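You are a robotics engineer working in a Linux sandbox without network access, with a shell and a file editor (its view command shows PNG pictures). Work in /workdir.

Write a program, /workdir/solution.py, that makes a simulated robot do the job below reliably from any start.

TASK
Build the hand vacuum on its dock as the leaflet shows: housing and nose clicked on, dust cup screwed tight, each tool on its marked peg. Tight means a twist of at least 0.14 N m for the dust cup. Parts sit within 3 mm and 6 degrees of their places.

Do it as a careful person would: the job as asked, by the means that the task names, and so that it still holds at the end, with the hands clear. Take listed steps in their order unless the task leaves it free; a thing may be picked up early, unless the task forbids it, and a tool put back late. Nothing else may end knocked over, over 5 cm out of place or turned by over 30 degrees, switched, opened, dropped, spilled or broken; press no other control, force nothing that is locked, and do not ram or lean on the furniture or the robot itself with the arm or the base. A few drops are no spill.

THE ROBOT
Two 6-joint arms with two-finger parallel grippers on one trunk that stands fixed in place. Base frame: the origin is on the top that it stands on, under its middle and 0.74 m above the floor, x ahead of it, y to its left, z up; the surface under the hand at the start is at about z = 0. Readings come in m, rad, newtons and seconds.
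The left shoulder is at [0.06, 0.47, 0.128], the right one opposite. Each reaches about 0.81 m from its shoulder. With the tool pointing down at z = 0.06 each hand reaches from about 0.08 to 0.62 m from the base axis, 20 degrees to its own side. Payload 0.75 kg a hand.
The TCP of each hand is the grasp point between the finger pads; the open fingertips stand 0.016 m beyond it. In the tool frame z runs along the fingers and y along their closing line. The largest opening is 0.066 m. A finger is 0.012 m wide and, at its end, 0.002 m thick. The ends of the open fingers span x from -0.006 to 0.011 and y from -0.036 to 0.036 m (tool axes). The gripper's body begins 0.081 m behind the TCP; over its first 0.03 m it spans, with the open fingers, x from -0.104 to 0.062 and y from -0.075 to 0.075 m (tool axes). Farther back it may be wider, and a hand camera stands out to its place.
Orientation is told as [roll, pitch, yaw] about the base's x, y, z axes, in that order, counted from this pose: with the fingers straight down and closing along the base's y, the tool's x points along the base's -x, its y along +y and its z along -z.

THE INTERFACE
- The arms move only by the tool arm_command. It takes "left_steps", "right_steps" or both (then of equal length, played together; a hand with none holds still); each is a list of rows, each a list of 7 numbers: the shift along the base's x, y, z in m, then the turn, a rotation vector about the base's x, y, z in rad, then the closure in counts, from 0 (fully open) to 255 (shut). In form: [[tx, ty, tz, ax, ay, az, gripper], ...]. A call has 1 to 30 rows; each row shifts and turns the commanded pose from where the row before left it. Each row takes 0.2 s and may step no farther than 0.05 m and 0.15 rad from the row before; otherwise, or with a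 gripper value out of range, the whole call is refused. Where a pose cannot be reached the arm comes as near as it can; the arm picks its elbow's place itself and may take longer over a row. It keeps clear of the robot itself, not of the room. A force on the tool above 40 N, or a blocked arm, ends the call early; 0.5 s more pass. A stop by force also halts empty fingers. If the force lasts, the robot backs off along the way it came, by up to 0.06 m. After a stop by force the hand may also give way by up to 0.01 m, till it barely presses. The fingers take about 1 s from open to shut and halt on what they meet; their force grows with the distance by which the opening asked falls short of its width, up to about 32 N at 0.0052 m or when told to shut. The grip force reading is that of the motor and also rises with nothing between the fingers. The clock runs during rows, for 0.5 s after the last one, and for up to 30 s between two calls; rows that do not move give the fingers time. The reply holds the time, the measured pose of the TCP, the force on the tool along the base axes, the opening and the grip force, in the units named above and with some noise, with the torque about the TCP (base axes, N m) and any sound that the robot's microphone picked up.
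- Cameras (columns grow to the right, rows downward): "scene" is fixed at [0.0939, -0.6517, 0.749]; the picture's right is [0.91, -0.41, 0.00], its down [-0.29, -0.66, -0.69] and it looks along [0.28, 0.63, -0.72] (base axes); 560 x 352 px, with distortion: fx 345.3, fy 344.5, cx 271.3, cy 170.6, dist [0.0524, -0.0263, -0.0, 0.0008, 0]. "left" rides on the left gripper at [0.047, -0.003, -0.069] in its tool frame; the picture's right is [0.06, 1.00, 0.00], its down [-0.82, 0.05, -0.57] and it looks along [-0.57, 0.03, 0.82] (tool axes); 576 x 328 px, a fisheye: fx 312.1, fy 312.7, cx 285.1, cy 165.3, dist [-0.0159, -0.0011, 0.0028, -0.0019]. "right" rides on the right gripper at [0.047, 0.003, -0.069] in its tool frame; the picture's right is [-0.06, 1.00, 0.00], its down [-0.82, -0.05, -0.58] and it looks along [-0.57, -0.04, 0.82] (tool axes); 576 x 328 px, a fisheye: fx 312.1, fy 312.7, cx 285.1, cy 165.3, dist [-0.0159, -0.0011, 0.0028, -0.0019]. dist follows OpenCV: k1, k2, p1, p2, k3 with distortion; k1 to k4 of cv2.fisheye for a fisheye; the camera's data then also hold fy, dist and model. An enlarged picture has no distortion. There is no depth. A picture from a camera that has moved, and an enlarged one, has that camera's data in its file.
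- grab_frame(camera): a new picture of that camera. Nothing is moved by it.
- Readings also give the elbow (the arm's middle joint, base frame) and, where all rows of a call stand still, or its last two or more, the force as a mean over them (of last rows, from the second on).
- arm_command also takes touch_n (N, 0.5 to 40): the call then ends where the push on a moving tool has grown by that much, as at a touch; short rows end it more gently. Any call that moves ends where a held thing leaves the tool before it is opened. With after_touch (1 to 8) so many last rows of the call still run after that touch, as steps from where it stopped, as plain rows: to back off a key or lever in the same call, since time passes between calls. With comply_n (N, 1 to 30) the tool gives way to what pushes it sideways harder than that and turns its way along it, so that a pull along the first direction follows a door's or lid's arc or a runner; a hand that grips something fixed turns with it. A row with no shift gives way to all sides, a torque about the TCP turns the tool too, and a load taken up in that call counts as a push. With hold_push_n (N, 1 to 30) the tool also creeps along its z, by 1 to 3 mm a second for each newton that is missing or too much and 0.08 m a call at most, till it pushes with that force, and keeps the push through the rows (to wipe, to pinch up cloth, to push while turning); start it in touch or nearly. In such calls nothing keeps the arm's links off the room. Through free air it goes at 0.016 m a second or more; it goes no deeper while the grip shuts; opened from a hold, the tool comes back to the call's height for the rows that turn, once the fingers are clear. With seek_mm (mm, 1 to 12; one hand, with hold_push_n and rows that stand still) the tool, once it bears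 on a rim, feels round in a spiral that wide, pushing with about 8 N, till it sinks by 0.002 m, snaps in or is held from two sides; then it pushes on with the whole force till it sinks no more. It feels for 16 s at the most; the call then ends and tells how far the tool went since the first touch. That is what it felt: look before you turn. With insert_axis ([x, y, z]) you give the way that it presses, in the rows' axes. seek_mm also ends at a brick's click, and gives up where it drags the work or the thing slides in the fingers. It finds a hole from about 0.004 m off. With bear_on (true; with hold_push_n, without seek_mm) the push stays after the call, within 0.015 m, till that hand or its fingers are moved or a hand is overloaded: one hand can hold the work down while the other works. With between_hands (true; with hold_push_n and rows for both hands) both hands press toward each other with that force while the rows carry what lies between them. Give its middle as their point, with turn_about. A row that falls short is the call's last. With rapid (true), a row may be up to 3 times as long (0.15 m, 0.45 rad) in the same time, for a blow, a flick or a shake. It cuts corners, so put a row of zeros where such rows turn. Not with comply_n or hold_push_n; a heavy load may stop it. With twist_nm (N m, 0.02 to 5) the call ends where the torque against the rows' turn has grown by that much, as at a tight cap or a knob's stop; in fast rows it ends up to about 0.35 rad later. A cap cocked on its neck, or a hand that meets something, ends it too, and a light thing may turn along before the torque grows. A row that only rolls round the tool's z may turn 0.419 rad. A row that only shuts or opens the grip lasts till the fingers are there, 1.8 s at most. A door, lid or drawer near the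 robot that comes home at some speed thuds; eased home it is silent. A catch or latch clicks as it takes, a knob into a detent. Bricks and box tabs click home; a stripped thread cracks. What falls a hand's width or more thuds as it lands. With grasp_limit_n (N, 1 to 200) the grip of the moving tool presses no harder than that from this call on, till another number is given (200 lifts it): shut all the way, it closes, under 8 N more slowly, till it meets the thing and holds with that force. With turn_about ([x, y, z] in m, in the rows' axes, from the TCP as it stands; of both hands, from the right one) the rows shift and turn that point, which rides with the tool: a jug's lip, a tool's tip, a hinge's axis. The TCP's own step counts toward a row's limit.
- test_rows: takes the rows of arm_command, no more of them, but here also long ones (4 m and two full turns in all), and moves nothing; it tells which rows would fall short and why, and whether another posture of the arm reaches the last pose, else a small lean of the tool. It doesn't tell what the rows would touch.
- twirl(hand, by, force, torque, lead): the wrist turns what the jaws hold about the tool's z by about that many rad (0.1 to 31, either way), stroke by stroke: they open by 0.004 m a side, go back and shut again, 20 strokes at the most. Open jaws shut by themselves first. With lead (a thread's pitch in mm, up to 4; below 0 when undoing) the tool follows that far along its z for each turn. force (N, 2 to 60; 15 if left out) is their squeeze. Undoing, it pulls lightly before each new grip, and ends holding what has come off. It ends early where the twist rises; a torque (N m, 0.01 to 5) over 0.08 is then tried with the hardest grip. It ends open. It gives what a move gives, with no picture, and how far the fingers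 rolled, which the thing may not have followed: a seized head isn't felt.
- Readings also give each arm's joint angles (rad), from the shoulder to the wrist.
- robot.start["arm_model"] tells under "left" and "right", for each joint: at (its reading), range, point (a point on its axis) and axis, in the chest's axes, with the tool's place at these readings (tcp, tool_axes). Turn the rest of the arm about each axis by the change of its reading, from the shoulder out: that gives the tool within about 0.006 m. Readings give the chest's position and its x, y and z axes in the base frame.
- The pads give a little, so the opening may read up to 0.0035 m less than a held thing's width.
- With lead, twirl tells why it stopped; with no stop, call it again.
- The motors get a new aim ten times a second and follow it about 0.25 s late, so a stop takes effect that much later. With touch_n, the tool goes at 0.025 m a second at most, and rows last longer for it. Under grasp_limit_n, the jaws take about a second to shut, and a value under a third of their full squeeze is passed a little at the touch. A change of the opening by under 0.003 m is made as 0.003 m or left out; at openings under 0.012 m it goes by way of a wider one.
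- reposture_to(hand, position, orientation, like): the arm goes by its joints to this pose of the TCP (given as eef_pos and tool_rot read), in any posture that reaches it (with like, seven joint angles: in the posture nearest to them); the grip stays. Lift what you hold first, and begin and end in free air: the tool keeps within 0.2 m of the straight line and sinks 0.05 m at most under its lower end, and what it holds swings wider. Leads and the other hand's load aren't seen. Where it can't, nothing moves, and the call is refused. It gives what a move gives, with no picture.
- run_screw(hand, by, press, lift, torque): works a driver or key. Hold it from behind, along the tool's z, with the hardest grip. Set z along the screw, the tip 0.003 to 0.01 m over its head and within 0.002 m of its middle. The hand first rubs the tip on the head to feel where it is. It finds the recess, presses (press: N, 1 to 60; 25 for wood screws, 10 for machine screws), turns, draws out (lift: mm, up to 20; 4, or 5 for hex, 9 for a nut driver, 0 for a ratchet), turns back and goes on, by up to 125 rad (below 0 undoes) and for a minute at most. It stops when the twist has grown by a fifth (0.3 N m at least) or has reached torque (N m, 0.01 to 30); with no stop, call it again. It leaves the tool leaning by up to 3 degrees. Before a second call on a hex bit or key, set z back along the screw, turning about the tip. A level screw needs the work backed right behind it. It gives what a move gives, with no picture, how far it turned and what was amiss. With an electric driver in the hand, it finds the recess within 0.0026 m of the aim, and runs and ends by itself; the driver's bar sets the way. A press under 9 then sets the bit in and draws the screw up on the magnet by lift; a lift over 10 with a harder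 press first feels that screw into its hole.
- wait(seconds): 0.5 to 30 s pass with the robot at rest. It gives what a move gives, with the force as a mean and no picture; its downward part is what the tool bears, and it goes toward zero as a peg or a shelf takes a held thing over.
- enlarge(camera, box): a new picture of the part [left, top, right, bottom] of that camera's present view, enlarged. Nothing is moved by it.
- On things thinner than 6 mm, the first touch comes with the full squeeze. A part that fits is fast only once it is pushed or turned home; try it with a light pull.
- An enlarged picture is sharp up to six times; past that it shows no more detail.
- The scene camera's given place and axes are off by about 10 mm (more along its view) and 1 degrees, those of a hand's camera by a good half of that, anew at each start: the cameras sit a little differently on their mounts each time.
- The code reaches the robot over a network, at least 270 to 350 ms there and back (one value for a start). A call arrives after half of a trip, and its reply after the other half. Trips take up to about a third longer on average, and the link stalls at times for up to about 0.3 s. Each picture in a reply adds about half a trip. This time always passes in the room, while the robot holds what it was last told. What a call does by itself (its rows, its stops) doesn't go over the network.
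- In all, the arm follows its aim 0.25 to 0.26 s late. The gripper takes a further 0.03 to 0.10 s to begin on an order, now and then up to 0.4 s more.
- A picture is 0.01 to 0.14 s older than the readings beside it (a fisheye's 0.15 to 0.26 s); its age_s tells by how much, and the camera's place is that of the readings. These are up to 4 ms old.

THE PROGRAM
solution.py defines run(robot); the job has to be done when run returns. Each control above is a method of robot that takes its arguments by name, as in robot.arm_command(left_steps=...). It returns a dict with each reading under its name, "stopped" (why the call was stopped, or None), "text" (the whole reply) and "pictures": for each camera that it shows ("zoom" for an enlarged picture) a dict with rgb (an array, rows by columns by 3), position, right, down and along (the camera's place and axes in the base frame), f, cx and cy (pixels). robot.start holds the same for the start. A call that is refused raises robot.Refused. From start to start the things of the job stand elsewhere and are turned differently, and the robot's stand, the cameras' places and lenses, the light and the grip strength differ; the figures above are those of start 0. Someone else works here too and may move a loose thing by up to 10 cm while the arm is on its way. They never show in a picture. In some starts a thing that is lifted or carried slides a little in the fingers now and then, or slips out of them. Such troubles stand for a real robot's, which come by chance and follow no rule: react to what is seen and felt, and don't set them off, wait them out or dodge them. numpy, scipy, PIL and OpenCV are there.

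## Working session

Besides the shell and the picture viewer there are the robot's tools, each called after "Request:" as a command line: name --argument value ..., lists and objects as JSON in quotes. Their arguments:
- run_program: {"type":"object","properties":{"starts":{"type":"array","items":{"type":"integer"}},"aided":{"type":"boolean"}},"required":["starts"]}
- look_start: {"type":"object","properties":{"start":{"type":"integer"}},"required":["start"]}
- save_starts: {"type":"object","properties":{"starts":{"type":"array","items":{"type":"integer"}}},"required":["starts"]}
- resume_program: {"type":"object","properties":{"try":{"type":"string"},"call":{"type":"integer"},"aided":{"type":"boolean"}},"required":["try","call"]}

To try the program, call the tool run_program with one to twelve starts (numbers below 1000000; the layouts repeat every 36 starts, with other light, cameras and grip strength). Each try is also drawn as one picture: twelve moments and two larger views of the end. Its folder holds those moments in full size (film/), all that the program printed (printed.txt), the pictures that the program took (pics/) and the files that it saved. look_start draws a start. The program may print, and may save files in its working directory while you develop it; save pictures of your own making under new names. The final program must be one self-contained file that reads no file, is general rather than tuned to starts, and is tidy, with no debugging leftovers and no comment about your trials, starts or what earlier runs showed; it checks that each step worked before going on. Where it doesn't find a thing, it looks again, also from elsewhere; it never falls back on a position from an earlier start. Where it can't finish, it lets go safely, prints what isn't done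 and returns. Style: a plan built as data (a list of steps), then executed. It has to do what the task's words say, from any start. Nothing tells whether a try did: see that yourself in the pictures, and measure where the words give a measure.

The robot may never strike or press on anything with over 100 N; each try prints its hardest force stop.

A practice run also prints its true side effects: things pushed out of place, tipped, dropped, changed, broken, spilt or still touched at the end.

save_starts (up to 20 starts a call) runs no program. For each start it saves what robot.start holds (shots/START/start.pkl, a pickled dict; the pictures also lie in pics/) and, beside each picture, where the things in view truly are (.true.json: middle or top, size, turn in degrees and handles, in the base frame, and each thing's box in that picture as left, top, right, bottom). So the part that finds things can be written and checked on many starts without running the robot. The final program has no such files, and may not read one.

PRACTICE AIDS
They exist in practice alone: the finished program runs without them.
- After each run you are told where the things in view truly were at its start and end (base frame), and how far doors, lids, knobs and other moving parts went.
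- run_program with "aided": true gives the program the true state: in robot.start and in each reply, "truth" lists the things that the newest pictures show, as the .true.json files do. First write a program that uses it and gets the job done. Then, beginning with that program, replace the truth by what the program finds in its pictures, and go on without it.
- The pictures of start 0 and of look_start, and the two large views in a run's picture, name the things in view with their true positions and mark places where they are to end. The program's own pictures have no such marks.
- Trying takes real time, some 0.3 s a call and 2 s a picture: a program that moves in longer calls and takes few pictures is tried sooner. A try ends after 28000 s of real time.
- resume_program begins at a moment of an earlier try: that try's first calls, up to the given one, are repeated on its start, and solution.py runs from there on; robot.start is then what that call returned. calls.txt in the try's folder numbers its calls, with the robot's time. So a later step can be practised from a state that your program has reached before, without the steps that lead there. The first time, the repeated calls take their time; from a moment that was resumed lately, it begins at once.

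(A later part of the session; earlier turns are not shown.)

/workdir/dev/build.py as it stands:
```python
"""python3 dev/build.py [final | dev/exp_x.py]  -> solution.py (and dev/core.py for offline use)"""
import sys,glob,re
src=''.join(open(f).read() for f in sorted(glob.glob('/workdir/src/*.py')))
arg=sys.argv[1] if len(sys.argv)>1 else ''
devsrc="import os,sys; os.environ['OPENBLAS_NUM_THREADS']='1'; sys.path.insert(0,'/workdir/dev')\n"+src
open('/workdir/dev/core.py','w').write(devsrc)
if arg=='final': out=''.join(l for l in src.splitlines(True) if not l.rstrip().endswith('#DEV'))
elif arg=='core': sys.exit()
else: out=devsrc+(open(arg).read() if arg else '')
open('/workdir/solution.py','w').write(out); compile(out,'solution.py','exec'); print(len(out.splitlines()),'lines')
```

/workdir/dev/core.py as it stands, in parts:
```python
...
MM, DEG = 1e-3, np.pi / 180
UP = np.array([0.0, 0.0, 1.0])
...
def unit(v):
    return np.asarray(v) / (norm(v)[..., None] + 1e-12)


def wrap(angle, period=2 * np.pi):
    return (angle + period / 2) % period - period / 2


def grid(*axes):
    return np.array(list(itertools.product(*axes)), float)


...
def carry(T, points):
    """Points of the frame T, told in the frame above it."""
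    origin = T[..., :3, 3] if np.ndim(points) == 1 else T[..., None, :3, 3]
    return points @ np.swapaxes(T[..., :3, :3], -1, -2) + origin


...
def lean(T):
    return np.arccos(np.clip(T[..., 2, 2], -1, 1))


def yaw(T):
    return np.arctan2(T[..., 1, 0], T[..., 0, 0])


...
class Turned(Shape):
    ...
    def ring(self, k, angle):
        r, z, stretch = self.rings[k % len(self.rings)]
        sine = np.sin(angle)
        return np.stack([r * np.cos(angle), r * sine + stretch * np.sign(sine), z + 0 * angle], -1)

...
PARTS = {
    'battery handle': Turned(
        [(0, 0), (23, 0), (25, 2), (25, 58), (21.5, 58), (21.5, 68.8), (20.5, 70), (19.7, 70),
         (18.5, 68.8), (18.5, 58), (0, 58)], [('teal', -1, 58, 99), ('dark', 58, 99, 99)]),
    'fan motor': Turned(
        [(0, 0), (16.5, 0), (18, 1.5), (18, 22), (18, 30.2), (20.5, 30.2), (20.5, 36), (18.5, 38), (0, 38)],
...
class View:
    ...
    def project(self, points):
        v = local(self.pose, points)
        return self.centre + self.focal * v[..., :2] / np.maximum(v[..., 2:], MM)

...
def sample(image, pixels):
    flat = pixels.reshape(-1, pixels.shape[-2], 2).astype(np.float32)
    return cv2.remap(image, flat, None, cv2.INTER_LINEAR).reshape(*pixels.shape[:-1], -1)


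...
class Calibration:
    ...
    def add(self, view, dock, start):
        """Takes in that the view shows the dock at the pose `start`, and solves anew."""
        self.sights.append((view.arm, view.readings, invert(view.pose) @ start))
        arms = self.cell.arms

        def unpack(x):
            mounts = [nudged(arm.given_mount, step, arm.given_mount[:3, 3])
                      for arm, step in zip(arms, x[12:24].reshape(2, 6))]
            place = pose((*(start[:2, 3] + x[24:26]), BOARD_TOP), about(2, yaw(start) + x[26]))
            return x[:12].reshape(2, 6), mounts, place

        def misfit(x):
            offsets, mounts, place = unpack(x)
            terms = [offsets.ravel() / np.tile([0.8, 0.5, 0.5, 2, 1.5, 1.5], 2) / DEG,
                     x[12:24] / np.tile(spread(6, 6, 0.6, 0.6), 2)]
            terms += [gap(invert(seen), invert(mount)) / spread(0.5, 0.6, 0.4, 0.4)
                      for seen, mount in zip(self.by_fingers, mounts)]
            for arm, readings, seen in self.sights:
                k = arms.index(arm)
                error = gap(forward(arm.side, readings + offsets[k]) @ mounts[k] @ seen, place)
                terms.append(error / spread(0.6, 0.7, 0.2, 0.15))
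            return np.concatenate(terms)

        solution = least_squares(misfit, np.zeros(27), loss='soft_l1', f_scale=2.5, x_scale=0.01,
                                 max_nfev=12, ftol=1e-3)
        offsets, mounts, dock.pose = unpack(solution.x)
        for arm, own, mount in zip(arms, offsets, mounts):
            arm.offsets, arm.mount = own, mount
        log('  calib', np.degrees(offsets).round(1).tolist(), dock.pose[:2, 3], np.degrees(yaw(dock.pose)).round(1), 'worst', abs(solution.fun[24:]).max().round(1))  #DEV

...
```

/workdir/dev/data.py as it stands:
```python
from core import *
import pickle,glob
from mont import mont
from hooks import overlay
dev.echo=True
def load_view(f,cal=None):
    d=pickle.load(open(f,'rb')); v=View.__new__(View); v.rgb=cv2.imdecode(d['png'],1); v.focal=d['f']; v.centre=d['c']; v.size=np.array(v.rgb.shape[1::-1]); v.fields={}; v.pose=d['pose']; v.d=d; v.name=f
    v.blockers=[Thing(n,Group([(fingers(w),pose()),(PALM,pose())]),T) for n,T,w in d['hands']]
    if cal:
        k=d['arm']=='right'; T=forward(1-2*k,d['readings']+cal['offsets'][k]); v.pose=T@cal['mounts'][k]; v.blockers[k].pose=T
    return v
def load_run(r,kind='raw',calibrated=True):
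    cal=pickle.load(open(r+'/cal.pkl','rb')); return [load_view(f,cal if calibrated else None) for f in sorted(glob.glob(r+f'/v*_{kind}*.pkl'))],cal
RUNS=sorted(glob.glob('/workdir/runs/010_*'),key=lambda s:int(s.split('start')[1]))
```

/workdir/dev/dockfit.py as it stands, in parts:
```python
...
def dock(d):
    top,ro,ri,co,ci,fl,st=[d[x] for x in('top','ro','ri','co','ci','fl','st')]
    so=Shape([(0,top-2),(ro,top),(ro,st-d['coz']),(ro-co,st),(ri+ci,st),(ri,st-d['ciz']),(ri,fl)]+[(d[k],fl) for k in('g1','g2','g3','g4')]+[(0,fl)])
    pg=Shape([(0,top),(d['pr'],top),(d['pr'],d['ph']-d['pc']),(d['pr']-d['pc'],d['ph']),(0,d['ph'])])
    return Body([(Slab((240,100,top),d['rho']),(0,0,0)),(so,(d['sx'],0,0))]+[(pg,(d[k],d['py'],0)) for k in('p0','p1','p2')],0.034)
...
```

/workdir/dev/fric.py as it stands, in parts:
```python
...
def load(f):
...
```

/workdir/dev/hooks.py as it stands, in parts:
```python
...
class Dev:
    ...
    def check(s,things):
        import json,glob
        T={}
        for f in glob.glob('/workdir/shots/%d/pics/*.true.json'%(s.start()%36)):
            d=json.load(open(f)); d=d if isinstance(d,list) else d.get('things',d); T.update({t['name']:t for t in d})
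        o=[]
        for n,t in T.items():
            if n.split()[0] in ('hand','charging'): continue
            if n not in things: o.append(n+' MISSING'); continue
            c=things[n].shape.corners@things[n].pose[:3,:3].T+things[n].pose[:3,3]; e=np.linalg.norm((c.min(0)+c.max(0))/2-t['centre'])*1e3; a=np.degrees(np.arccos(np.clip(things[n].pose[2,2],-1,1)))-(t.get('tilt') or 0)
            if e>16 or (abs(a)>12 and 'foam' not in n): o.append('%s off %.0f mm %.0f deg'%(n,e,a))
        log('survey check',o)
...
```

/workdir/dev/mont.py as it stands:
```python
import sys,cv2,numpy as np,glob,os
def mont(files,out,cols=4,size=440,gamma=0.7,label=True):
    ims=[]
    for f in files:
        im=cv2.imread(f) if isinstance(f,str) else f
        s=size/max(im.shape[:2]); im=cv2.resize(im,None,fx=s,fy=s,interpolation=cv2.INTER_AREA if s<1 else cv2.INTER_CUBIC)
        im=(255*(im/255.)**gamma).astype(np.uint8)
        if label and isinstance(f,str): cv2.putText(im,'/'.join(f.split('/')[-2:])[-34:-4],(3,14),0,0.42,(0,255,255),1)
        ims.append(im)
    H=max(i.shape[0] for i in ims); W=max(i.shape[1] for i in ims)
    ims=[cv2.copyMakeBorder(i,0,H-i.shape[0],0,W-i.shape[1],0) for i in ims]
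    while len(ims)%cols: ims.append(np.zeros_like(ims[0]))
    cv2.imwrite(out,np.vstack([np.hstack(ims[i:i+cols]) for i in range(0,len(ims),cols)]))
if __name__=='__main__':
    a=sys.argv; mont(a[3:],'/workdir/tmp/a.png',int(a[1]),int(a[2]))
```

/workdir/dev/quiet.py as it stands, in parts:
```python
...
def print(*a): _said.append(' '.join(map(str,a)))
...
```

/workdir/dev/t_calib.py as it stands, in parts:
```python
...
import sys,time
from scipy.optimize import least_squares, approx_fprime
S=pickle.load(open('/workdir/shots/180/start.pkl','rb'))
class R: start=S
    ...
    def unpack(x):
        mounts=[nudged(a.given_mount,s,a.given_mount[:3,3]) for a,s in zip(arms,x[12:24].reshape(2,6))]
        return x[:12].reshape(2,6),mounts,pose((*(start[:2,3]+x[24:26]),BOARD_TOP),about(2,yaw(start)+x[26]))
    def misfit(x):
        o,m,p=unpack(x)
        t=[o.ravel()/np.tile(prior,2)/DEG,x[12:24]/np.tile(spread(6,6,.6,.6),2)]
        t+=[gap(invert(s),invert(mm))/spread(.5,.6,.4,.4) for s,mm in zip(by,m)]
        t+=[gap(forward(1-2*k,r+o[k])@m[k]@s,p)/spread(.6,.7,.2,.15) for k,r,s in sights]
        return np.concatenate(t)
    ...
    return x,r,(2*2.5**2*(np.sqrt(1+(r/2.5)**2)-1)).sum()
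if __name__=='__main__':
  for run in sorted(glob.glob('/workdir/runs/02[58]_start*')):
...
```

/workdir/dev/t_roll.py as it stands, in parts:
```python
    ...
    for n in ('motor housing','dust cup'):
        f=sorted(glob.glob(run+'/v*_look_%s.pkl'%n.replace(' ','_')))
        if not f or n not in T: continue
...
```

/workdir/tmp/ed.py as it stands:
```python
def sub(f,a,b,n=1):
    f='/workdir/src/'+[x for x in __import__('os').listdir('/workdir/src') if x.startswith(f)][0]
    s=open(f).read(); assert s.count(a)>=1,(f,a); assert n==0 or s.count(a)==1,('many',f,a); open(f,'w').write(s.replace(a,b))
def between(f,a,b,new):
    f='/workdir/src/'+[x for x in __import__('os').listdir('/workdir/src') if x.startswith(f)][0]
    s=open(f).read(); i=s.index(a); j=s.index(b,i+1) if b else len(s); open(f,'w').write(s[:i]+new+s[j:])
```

```bash
cd /workdir/tmp && python3 - <<'E'
from ed import *
sub('f',"""        solution = least_squares(misfit, np.zeros(27), loss='soft_l1', f_scale=2.5, x_scale=0.01,
                                 max_nfev=12, ftol=1e-3)
        offsets, mounts, dock.pose = unpack(solution.x)
""","""        x, trust = np.zeros(27), 1
        for _ in range(6):
            x -= np.linalg.lstsq((approx_fprime(x, misfit, 1e-6).T * trust).T, misfit(x) * trust, rcond=None)[0]
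            trust = (1 + (misfit(x) / 2.5) ** 2) ** -0.25
        offsets, mounts, dock.pose = unpack(x)
""")
sub('f',"abs(solution.fun[24:]).max()","abs(misfit(x)[24:]).max()")
sub('f',"np.tile([0.8, 0.5, 0.5, 2, 1.5, 1.5], 2)","np.tile([1, 0.5, 0.5, 2.5, 2, 2], 2)")
sub('a',"import least_squares","import approx_fprime")
E
cd /workdir; python3 -c "import scipy; print(scipy.__version__)"; python3 dev/build.py core; R=runs/028_start188; python3 dev/mont.py 4 400 $R/v113*.jpg $R/v114*.jpg $R/v115*.jpg $R/v116*.jpg $R/v117*.jpg $R/v119*.jpg $R/v120*.jpg $R/v121*.jpg $R/v124*.jpg $R/v125*.jpg $R/v139*.jpg $R/v140*.jpg; grep -n "slot" src/b_shapes.py src/h_grips.py
```

```text
1.16.1
src/b_shapes.py:321:    'slot nozzle': Turned(
src/h_grips.py:16:    'slot nozzle': [(18, 26, 8), (32, 25.5, 6), (52, 24, 5, 0), (46, 21, 6, 90)],
```

View /workdir/tmp/a.png

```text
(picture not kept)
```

```bash
cd /workdir && cat src/b_shapes.py
```

```text
# ---------------------------------------------------------------- shapes
# A shape tells, in its own frame, which edges an eye sees (as points and tangents),
# which points it hides from an eye, and how far points are from it.

PAINTS = {  # ranges of brightness, red over green, green over blue (logarithms, 0 is the board), roughness
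    'plain': [(-0.68, 1.5), (-0.15, 0.15), (-0.2, 0.15)],
    'mesh': [(-0.9, 1.5), (-0.05, 0.05), (-0.12, 0.06), (0.31, 9)],
    'dark': [(-9, -0.52), (-0.2, 0.15), (-0.2, 0.15)],
    'white': [(0.1, 1.5), (-0.06, 0.04), (-0.1, 0.05)],
    'teal': [(-9, 0.3), (-9, -0.16), (-0.3, 0.1)],
    'yellow': [(-9, 0.4), (0.1, 0.48), (0.55, 9)],
    'orange': [(-9, 0.4), (0.42, 9), (0.1, 1.1)],
    'tan': [(-9, -0.2), (0.14, 0.55), (0.1, 0.6)]}
SOFTNESS = 0.15, 0.02, 0.04, 0.2  # of these ranges' ends
SPOT = 6 * MM


class Shape:
    def bound(self, corners):
        self.corners = corners
        self.middle = (corners.min(0) + corners.max(0)) / 2
        self.radius = norm(corners - self.middle).max()

    def sketch(self, eye):
        """A few edge points with tangents and weights, and a few spots with their paints."""
        points, tangents = self.edges(eye, self.radius / 11)
        return points, tangents, np.ones(len(points)), np.zeros((0, 3)), np.zeros(0, int)


def along_lines(lines, step):
    points, tangents = [np.zeros((0, 3))], [np.zeros((0, 3))]
    for a, b in lines:
        count = max(1, int(norm(b - a) / step + 0.5))
        points.append(a + np.outer((np.arange(count) + 0.5) / count, b - a))
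        tangents.append(np.tile(unit(b - a), (count, 1)))
    return np.vstack(points), np.vstack(tangents)


class Turned(Shape):
    """A body of revolution from rings (radius, height[, stretch along y]) round its section."""

    def __init__(self, rings, paints=()):
        self.paints, self.sketches = paints, {}
        self.rings = np.array([(*ring, 0)[:3] for ring in rings], float) * MM
        r, z, stretch = self.rings.T
        self.height, self.round = z.max(), not stretch.any()
        order = np.argsort(z)
        self.stretch = z[order], np.maximum.accumulate(stretch[order])
        section = np.zeros((int(self.height * 1e4) + 22, int(r.max() * 1e4) + 12), np.uint8)
        outline = np.c_[np.where(r > 0, r, -MM), z + MM] * 1e4
        cv2.fillPoly(section, [outline.round().astype(np.int32)], 1)
        self.solid = cv2.erode(section, np.ones((4, 4), np.uint8)) > 0
        filled = np.maximum.accumulate(section[:, ::-1], 1)[::5, ::-5]
        free = 1 - np.pad(filled, ((140, 140), (0, 140)))
        self.distances = (cv2.distanceTransform(free, cv2.DIST_L2, 5)
                          - cv2.distanceTransform(1 - free, cv2.DIST_L2, 5)) * 0.5 * MM
        self.bound(np.vstack([self.ring(k, np.arange(12) * np.pi / 6) for k in range(len(r))]))

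    def ring(self, k, angle):
        r, z, stretch = self.rings[k % len(self.rings)]
        sine = np.sin(angle)
        return np.stack([r * np.cos(angle), r * sine + stretch * np.sign(sine), z + 0 * angle], -1)

    def radial(self, x, y, z):
        return np.hypot(x, y if self.round else np.maximum(abs(y) - np.interp(z, *self.stretch), 0))

    def distance(self, points):
        x, y, z = np.moveaxis(points, -1, 0)
        rows, columns = self.distances.shape
        return self.distances[np.clip(z * 2e3 + 142.5, 0, rows - 1).astype(int),
                              np.minimum(self.radial(x, y, z) * 2e3, columns - 1).astype(int)]

    def hides(self, points, eye):
        ray, offset = unit(eye - points), self.middle - points
        ahead = (offset * ray).sum(1)
        half = np.sqrt(np.maximum(ahead ** 2 - norm(offset) ** 2 + self.radius ** 2, 0))
        near, far = np.maximum(ahead - half, 0.3 * MM), np.minimum(ahead + half, norm(eye - points))
        hidden = near < far
        t = (near[hidden, None] + np.outer((far - near)[hidden], np.linspace(0, 1, 90) ** 1.3)).astype(np.float32)
        points, ray = points[hidden].astype(np.float32), ray[hidden].astype(np.float32)
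        hidden[hidden] = self.fills(*(points[:, k, None] + t * ray[:, k, None] for k in range(3))).any(1)
        return hidden

    def fills(self, x, y, z):
        rows, columns = self.solid.shape
        return self.solid[np.clip(z * 1e4 + 10.5, 0, rows - 1).astype(int),
                          np.minimum(self.radial(x, y, z) * 1e4 + 0.5, columns - 1).astype(int)]

    def sketch(self, eye):
        sight = unit(eye - self.middle)
        heading = np.arctan2(sight[1], sight[0])
        key = round(np.arccos(sight[2]) / 0.12), 0 if self.round else round(heading / 0.2)
        if key not in self.sketches:
            axes = about(2, key[1] * 0.2) @ about(1, key[0] * 0.12)
            self.sketches[key] = *self.outline(axes), *self.painted_spots(axes)
        points, tangents, weights, spots, paints = self.sketches[key]
        R = about(2, -heading * self.round)
        return points @ R, tangents @ R, weights, spots @ R, paints

    def outline(self, axes):
        """Edges seen against the last of the axes. Those that run together share their weight."""
        points, tangents = self.edges(self.middle + 0.35 * axes[:, 2], SPOT)
        flat, runs = points @ axes[:, :2], tangents @ axes[:, :2]
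        apart, ways = flat[:, None] - flat, unit(runs)
        along, across = (apart * ways).sum(2), (apart * ways[:, ::-1] * (1, -1)).sum(2)
        crowd = np.exp(-np.pi * (along / SPOT) ** 2 - (across / (3 * MM)) ** 2) * (ways @ ways.T) ** 4
        return points, tangents, norm(runs) / np.maximum(crowd @ norm(runs), 1)

    def painted_spots(self, axes):
        across = np.arange(-self.radius, self.radius, SPOT)
        depths = np.outer(np.linspace(self.radius, -self.radius, 120), UP)
        rays = self.middle + (grid(across, across, [0])[:, None] + depths) @ axes.T
        hits = self.fills(*np.moveaxis(rays, -1, 0))
        spots = rays[hits.any(1), hits.argmax(1)[hits.any(1)]]
        paints = np.zeros(len(spots), int)
        for name, bottom, top, radius in self.paints:
            paints[(spots[:, 2] > bottom * MM) & (spots[:, 2] < top * MM)
                   & (self.radial(*spots.T) < radius * MM)] = list(PAINTS).index(name)
        return spots, paints

    def edges(self, eye, step):
        points, tangents, lines = [], [], []
        around = np.linspace(0, 2 * np.pi, 181)
        for k, (r, z, stretch) in enumerate(self.rings):
            if r == 0:
                continue
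            count = 2 * max(4, int(np.pi * r / step))
            angle = (np.arange(count) + 0.5) * 2 * np.pi / count
            points.append(self.ring(k, angle))
            tangents.append(np.c_[-np.sin(angle), np.cos(angle), 0 * angle])
            if stretch > step:
                lines += [np.array([(x, -stretch, z), (x, stretch, z)]) for x in (r, -r)]
            rise = self.rings[(k + 1) % len(self.rings)] - self.rings[k]
            if rise[1] > 0.5 * MM and r + rise[0] > 0:
                level = self.rings[k] + rise * (eye[2] - z) / rise[1]
                facing = (eye[0] * np.cos(around) + eye[1] * np.sin(around)
                          - level[0] - level[2] * abs(np.sin(around)))
                for j in np.flatnonzero(facing[:-1] * facing[1:] < 0):
                    limb = around[j] + around[1] * facing[j] / (facing[j] - facing[j + 1])
                    lines.append((self.ring(k, limb), self.ring(k + 1, limb)))
        straight = along_lines(lines, step)
        points, tangents = np.vstack(points + [straight[0]]), np.vstack(tangents + [straight[1]])
        seen = ~self.hides(points, eye)
        return points[seen], tangents[seen]


class Hull(Shape):
    """A convex body round some corners, with the straight edges that show on it."""

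    def __init__(self, corners, lines=()):
        self.bound(np.array(corners, float) * MM)
        self.planes = np.unique(ConvexHull(self.corners).equations.round(6), axis=0)
        self.lines = np.array(lines, float) * MM

    def distance(self, points):
        return (points @ self.planes[:, :3].T + self.planes[:, 3]).max(-1)

    def hides(self, points, eye):
        out = points @ self.planes[:, :3].T + self.planes[:, 3] + 0.5 * MM
        slope = (eye - points) @ self.planes[:, :3].T + 1e-12
        enter = np.where(slope < 0, -out / slope, 0).max(1, initial=0)
        return enter < np.where(slope > 0, -out / slope, 1).min(1, initial=1)

    def edges(self, eye, step):
        return along_lines(self.lines, step)


class Slab(Hull):
    """A box whose edges are rounded."""

    def __init__(self, length, width, bottom, top, rounding):
        super().__init__(grid((-length / 2, length / 2), (-width / 2, width / 2), (bottom, top)))
        self.rounding = rounding * MM
        self.core = self.corners.max(0) - self.middle - self.rounding

    def hides(self, points, eye):
        return super().hides(points + UP * self.rounding, eye)

    def edges(self, eye, step):
        lines = []
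        for k, a, b, way in itertools.product(range(3), *[(1, -1)] * 3):
            run, signs = np.eye(3)[k], np.roll([0, a, b], k)
            centre = self.middle + self.core * signs
            sight = (eye - centre) * (1 - run)
            sine = min(1, self.rounding / norm(sight))
            normal = sine * unit(sight) + way * np.sqrt(1 - sine ** 2) * np.cross(run, unit(sight))
            if (normal * signs).min() >= 0 and normal[2] > -0.5:
                lines.append(centre + self.rounding * normal + np.outer((-1, 1), run * self.core))
        return along_lines(lines, step)


class Group(Shape):
    """Shapes that belong together, each with its pose."""

    def __init__(self, members):
        self.members = members
        self.bound(np.vstack([carry(T, shape.corners) for shape, T in members]))

    def distance(self, points):
        return np.min([shape.distance(local(T, points)) for shape, T in self.members], 0)

    def hides(self, points, eye, but=None):
        hidden = np.zeros(len(points), bool)
        for k, (shape, T) in enumerate(self.members):
            if k != but:
                hidden |= shape.hides(local(T, points), local(T, eye))
        return hidden

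    def edges(self, eye, step):
        points, tangents = [], []
        for k, (shape, T) in enumerate(self.members):
            own, runs = shape.edges(local(T, eye), step)
            seen = ~self.hides(carry(T, own), eye, but=k)
            points.append(carry(T, own[seen]))
            tangents.append(runs[seen] @ T[:3, :3].T)
        return np.vstack(points), np.vstack(tangents)


class Squashed(Shape):
    """A soft shape, pinched to a share of its width along a line."""

    def __init__(self, shape, line, share):
        bulge = share ** -0.17
        self.map = bulge * np.eye(3) + (share - bulge) * np.outer(line, line)
        self.shape, self.back, self.round = shape, np.linalg.inv(self.map), shape.round
        self.bound(shape.corners @ self.map)

    def distance(self, points):
        return self.shape.distance(points @ self.back)

    def hides(self, points, eye):
        return self.shape.hides(points @ self.back, eye @ self.back)

    def edges(self, eye, step):
        points, tangents = self.shape.edges(eye @ self.back, step)
        return points @ self.map, unit(tangents @ self.map)


@dataclass(eq=False)
class Thing:
    name: str
    shape: Shape
    pose: np.ndarray

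    @property
    def centre(self):
        return carry(self.pose, self.shape.middle)

    def at(self, where):
        return Thing(self.name, self.shape, where)


# The gripper, in the tool frame. A finger's y counts from its inner face.
FINGER_LEVELS = [(16, -2, 10, 0, 2), (8, -5, 11, 0.5, 5), (0, -8, 12, 1, 9), (-10, -11, 14, 2, 13),
                 (-21, -15, 17, 3, 18), (-33, -20, 23, 4, 23), (-45, -24, 30, 5, 27),
                 (-58, -28, 28, 6, 29), (-76, -20, 20, 6, 29)]  # z, range of x, range of y
FINGER_POINTS = np.vstack([grid((x0, (x0 + x1) / 2, x1), (y0, y1), (z,))
                           for z, x0, x1, y0, y1 in FINGER_LEVELS])
FINGER = Hull(FINGER_POINTS, [[(8.7, 0, 15.1), (-0.4, -0.2, 14.7)],
                              [(-1.5, 0, 13.8), (-14.2, 3.6, -20.6)],
                              [(8.7, 1.8, 14.7), (15.6, 17.5, -20.3)]])
PALM = Group([(Hull(grid(*box)), pose()) for box in (
    [(-22, 25), (-77, 77), (-102, -77)], [(-42, 25), (-35, 35), (-230, -102)],
    [(-115, -42), (-25, 25), (-145, -100)])])
PALM_BALLS = np.vstack([grid((-8, 12), np.linspace(-64, 64, 7), (-90,), (16,)),
                        [(50, 0, -87, 17), (-88, 0, -122, 31), (-55, 0, -128, 20),
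                         (-10, 0, -128, 40), (0, 0, -168, 42), (0, 0, -205, 42)]]) * MM
WIDEST = 66 * MM


def finger_points(opening):
    one = FINGER_POINTS * MM + np.multiply.outer(opening, (0, 0.5, 0))[..., None, :]
    return np.concatenate([one, one * (1, -1, 1)], -2)


def fingers(opening):
    return Group([(FINGER, pose((0, way * opening / 2, 0), np.diag([1.0, way, 1.0])))
                  for way in (1, -1)])


# The dock: its origin is on the board, its x runs from the socket to the pegs.
SOCKET_AT = np.array([-65, 0, 16]) * MM
PEGS_AT = np.array([(2.15, 8, 16), (47.15, 8, 16), (92.15, 8, 16)]) * MM
SOCKET = Turned([(0, -2), (33, -0.1), (33, 16), (31, 18), (27.6, 18), (25.6, 16), (25.6, 0),
                 (14, 0), (12, 0), (6, 0), (4, 0), (0, 0)])
PEG = Turned([(0, -0.1), (9.5, -0.1), (9.5, 16), (7.5, 18), (0, 18)])
PLATE = Slab(240, 100, 1.5, 15.9, 4.85)
DOCK = Group([(PLATE, pose()), (SOCKET, pose(SOCKET_AT))] + [(PEG, pose(place)) for place in PEGS_AT])
BOARD_TOP = 12 * MM
BOARD = Slab(320, 780, 0, 12, 0.5)
CARD = [(48, 210, 265), (-96, 210, 3), (-96, -210, 3), (48, -210, 265)]
LEAFLET = Hull(CARD + [(96, 210, 0), (96, -210, 0)], list(zip(CARD, CARD[1:])))

# The parts stand on z = 0. Each has its rings, and paints from one height to another, out to a radius.
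PARTS = {
    'battery handle': Turned(
        [(0, 0), (23, 0), (25, 2), (25, 58), (21.5, 58), (21.5, 68.8), (20.5, 70), (19.7, 70),
         (18.5, 68.8), (18.5, 58), (0, 58)], [('teal', -1, 58, 99), ('dark', 58, 99, 99)]),
    'fan motor': Turned(
        [(0, 0), (16.5, 0), (18, 1.5), (18, 22), (18, 30.2), (20.5, 30.2), (20.5, 36), (18.5, 38), (0, 38)],
        [('tan', 22, 30, 99), ('dark', 30, 99, 99), ('plain', 30, 99, 12)]),
    'motor housing': Turned(
        [(23.2, 0), (25, 0), (25, 48), (22, 48), (22, 59), (19.3, 59), (19.3, 48), (5, 48), (5, 80),
         (3.3, 82), (0, 82), (0, 44), (22, 44), (22, 1.2)], [('dark', -1, 59, 99)]),
    'foam filter': Turned(
        [(6.5, 0), (17.4, 0), (18.6, 1.1), (18.6, 20.9), (17.4, 22), (5.5, 22), (5.5, 1.1)], [('yellow', -1, 99, 99)]),
    'pleated filter': Turned(
        [(7, 0), (16.5, 0), (16.5, 4), (15.9, 4), (13.9, 32), (14.5, 32), (14.5, 35), (13.5, 36), (0, 36),
         (0, 20), (5.5, 20), (5.5, 1.5)], [('orange', -1, 4, 99), ('orange', 32, 99, 99)]),
    'mesh shroud': Turned(
        [(20.6, 0), (21.4, 0), (21.4, 50), (19.4, 52), (0, 52), (0, 50), (19.4, 50), (19.4, 1.2)],
        [('mesh', 10, 42, 99), ('dark', 2, 51, 20)]),
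    'dust cup': Turned(
        [(22.4, 0), (25, 0), (25, 11.8), (25, 72), (25, 75), (12, 75), (12, 85.8), (10.8, 87), (9, 87),
         (9, 72), (22.4, 72)], [('teal', -1, 12, 99), ('teal', 72, 99, 99)]),
    'nose cone': Turned(
        [(12.8, 0), (24, 0), (24, 8), (20, 12.5), (9.5, 22), (9.5, 35.2), (8.7, 36), (7, 36), (7, 12.5),
         (12.1, 12.5), (12.1, 0.9)], [('white', -1, 99, 99)]),
    'slot nozzle': Turned(
        [(11, 0), (13, 0), (13, 24), (4.1, 85, 7.1), (2.4, 85, 7.1), (10, 24), (10, 1)], [('dark', -1, 99, 99)]),
    'dusting brush': Turned(
        [(11, 0), (13, 0), (13, 24), (17, 30), (17, 34), (16.2, 34), (17, 52), (10, 52), (10, 24), (10, 1)],
        [('dark', -1, 34, 99), ('tan', 34, 99, 99)]),
    'wide nozzle': Turned(
        [(11, 0), (13, 0), (13, 24), (6.2, 58, 22), (4.6, 58, 22), (10, 24), (10, 1)], [('dark', -1, 99, 99)]),
}
SOFT = {'foam filter': 2}  # N of grip for what gives between the fingers
LYING = dict(zip(PARTS, (90, 87, 90, 90, 93, 90, 90, 116, 94, 87, 100)))  # degrees from upright
```

```bash
cd /workdir/dev && cat > t_spin.py <<'E'
from data import *
import json
def truth(start):
    T={}
    for f in glob.glob('/workdir/shots/%d/pics/*.true.json'%(start%36)):
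        d=json.load(open(f)); d=d if isinstance(d,list) else d.get('things',d); T.update({t['name']:t for t in d})
    return T
if __name__=='__main__':
  for run in sorted(glob.glob('/workdir/runs/02[258]_start*')):
    T=truth(int(run.split('start')[1])); o=[]
    for name in ('slot nozzle','wide nozzle'):
        fs=sorted(glob.glob(run+'/v*_look_%s.pkl'%name.replace(' ','_')))
        if not fs or name not in T: o.append('-'); continue
        d=pickle.load(open(fs[0],'rb')); P=d['things'].get(name)
        if P is None or lean(P)>0.2: o.append('lying'); continue
        e=wrap(yaw(P)-T[name]['yaw']*DEG,np.pi/2)/DEG
        ft=sorted(glob.glob(run+'/v*_take_%s.pkl'%name.replace(' ','_')))
        P2=pickle.load(open(ft[0],'rb'))['things'][name] if ft else P
        o.append('%s look %5.1f take %5.1f'%(name[:4],e,wrap(yaw(P2)-T[name]['yaw']*DEG,np.pi/2)/DEG))
    print(run[-12:],*o)
E
python3 -c "
import json;d=json.load(open('/workdir/shots/188/pics/000_scene.true.json'));print([t for t in (d if isinstance(d,list) else d['things']) if 'slot' in t['name']])"; python3 t_spin.py
```

```text
[{'name': 'slot nozzle', 'centre': [0.32, -0.228, 0.055], 'size': [0.026, 0.026, 0.085], 'yaw': 130.0, 'tilt': 0, 'foot_top_z': [0.012, 0.097], 'box': [348, 178, 364, 200]}]
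022_start110 lying -
022_start113 slot look   0.4 take   0.3 wide look  -0.6 take  -0.3
022_start114 slot look  -0.3 take  -0.4 wide look   0.7 take  -0.1
022_start115 slot look   2.9 take   2.9 lying
022_start120 slot look  -1.6 take  -1.6 wide look   0.2 take   0.2
022_start133 slot look   1.2 take   1.2 wide look   0.2 take   0.4
022_start134 slot look  -0.9 take  -0.9 wide look  -2.1 take  -1.1
022_start135 slot look   2.3 take   2.3 lying
022_start136 slot look  -1.8 take  -1.8 lying
022_start137 slot look  -2.3 take  -2.3 wide look  -0.9 take  -0.7
022_start140 slot look  -1.0 take  -1.0 wide look   0.7 take   0.5
022_start143 slot look   0.2 take   0.2 wide look   0.7 take  -0.2
025_start144 slot look   8.1 take   7.7 wide look  -0.2 take  -0.1
025_start145 slot look  -0.7 take  -0.7 wide look  -1.5 take  -0.8
025_start147 slot look   1.2 take   1.2 wide look   0.6 take   2.7
025_start148 slot look   1.1 take   1.1 wide look  -0.1 take   0.0
025_start152 slot look   0.1 take   0.1 wide look  -0.3 take  -0.1
025_start153 slot look   2.1 take   2.1 wide look  -0.8 take  -0.6
025_start154 slot look   1.1 take   1.1 wide look  -0.7 take  -0.3
025_start155 slot look  -1.8 take  -1.7 wide look  -1.3 take  -1.4
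025_start157 slot look  -5.1 take  -5.1 wide look   0.2 take  -0.4
025_start158 slot look  -0.4 take  -0.4 wide look  -0.3 take  -0.0
025_start159 slot look   0.7 take   0.7 wide look  -0.7 take  -0.6
025_start160 slot look   2.0 take   2.0 wide look  -1.4 take  -0.2
028_start165 slot look   0.6 take   0.5 wide look  -0.6 take  -0.2
028_start166 slot look  -0.8 take  -0.8 lying
028_start168 - wide look  -5.0 take  -5.0
028_start175 slot look  -1.1 take  -1.1 lying
028_start181 slot look  -1.0 take  -1.0 wide look  -1.0 take  -0.7
028_start182 slot look   0.9 take   1.0 lying
028_start183 slot look   1.5 take   1.5 wide look   0.2 take   0.1
028_start186 slot look   1.9 take   1.9 wide look  -0.5 take  -0.5
028_start188 slot look   0.3 take   0.2 wide look   0.3 take  -0.1
028_start194 slot look  -0.2 take  -0.2 wide look  -0.4 take  -0.4
028_start195 slot look  -0.0 take  -0.0 wide look  -0.8 take  -0.8
028_start199 slot look  -3.6 take  -3.6 lying
```

```bash
cd /workdir/dev && cat > t_tip.py <<'E'
from t_spin import *
ims=[]
for run in ['025_start144','025_start157','028_start199','022_start115','028_start188','028_start195']:
    run='/workdir/runs/'+run; T=truth(int(run.split('start')[1]))
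    for f in sorted(glob.glob(run+'/v*_look_slot_nozzle.pkl'))[:2]:
        v=load_view(f); P=v.d['things']['slot nozzle']
        g=grid(np.arange(-16,16,.08),np.arange(-16,16,.08),[85])*MM
        px=v.project(carry(P,g)).reshape(400,400,2)
        im=(255*np.clip(sample(v.rgb.astype(np.float32),px)/160,0,1)**0.7).astype(np.uint8)[...,::-1].copy()
        for k in (3,4):
            for p in PARTS['slot nozzle'].ring(k,np.linspace(0,2*np.pi,16)):
                cv2.circle(im,(int((p[1]/MM+16)/.08),int((p[0]/MM+16)/.08)),1,(0,0,255),-1)
        cv2.putText(im,'%s el %.0f'%(run[-3:],np.degrees(np.arcsin(unit(v.eye-carry(P,UP*.085))[2]))),(5,20),0,.6,(0,255,255))
        ims.append(im)
cv2.imwrite('/workdir/tmp/a.png',np.vstack([np.hstack(ims[i:i+4]) for i in (0,4,8)]))
E
python3 t_tip.py
```

```text
(no output)
```

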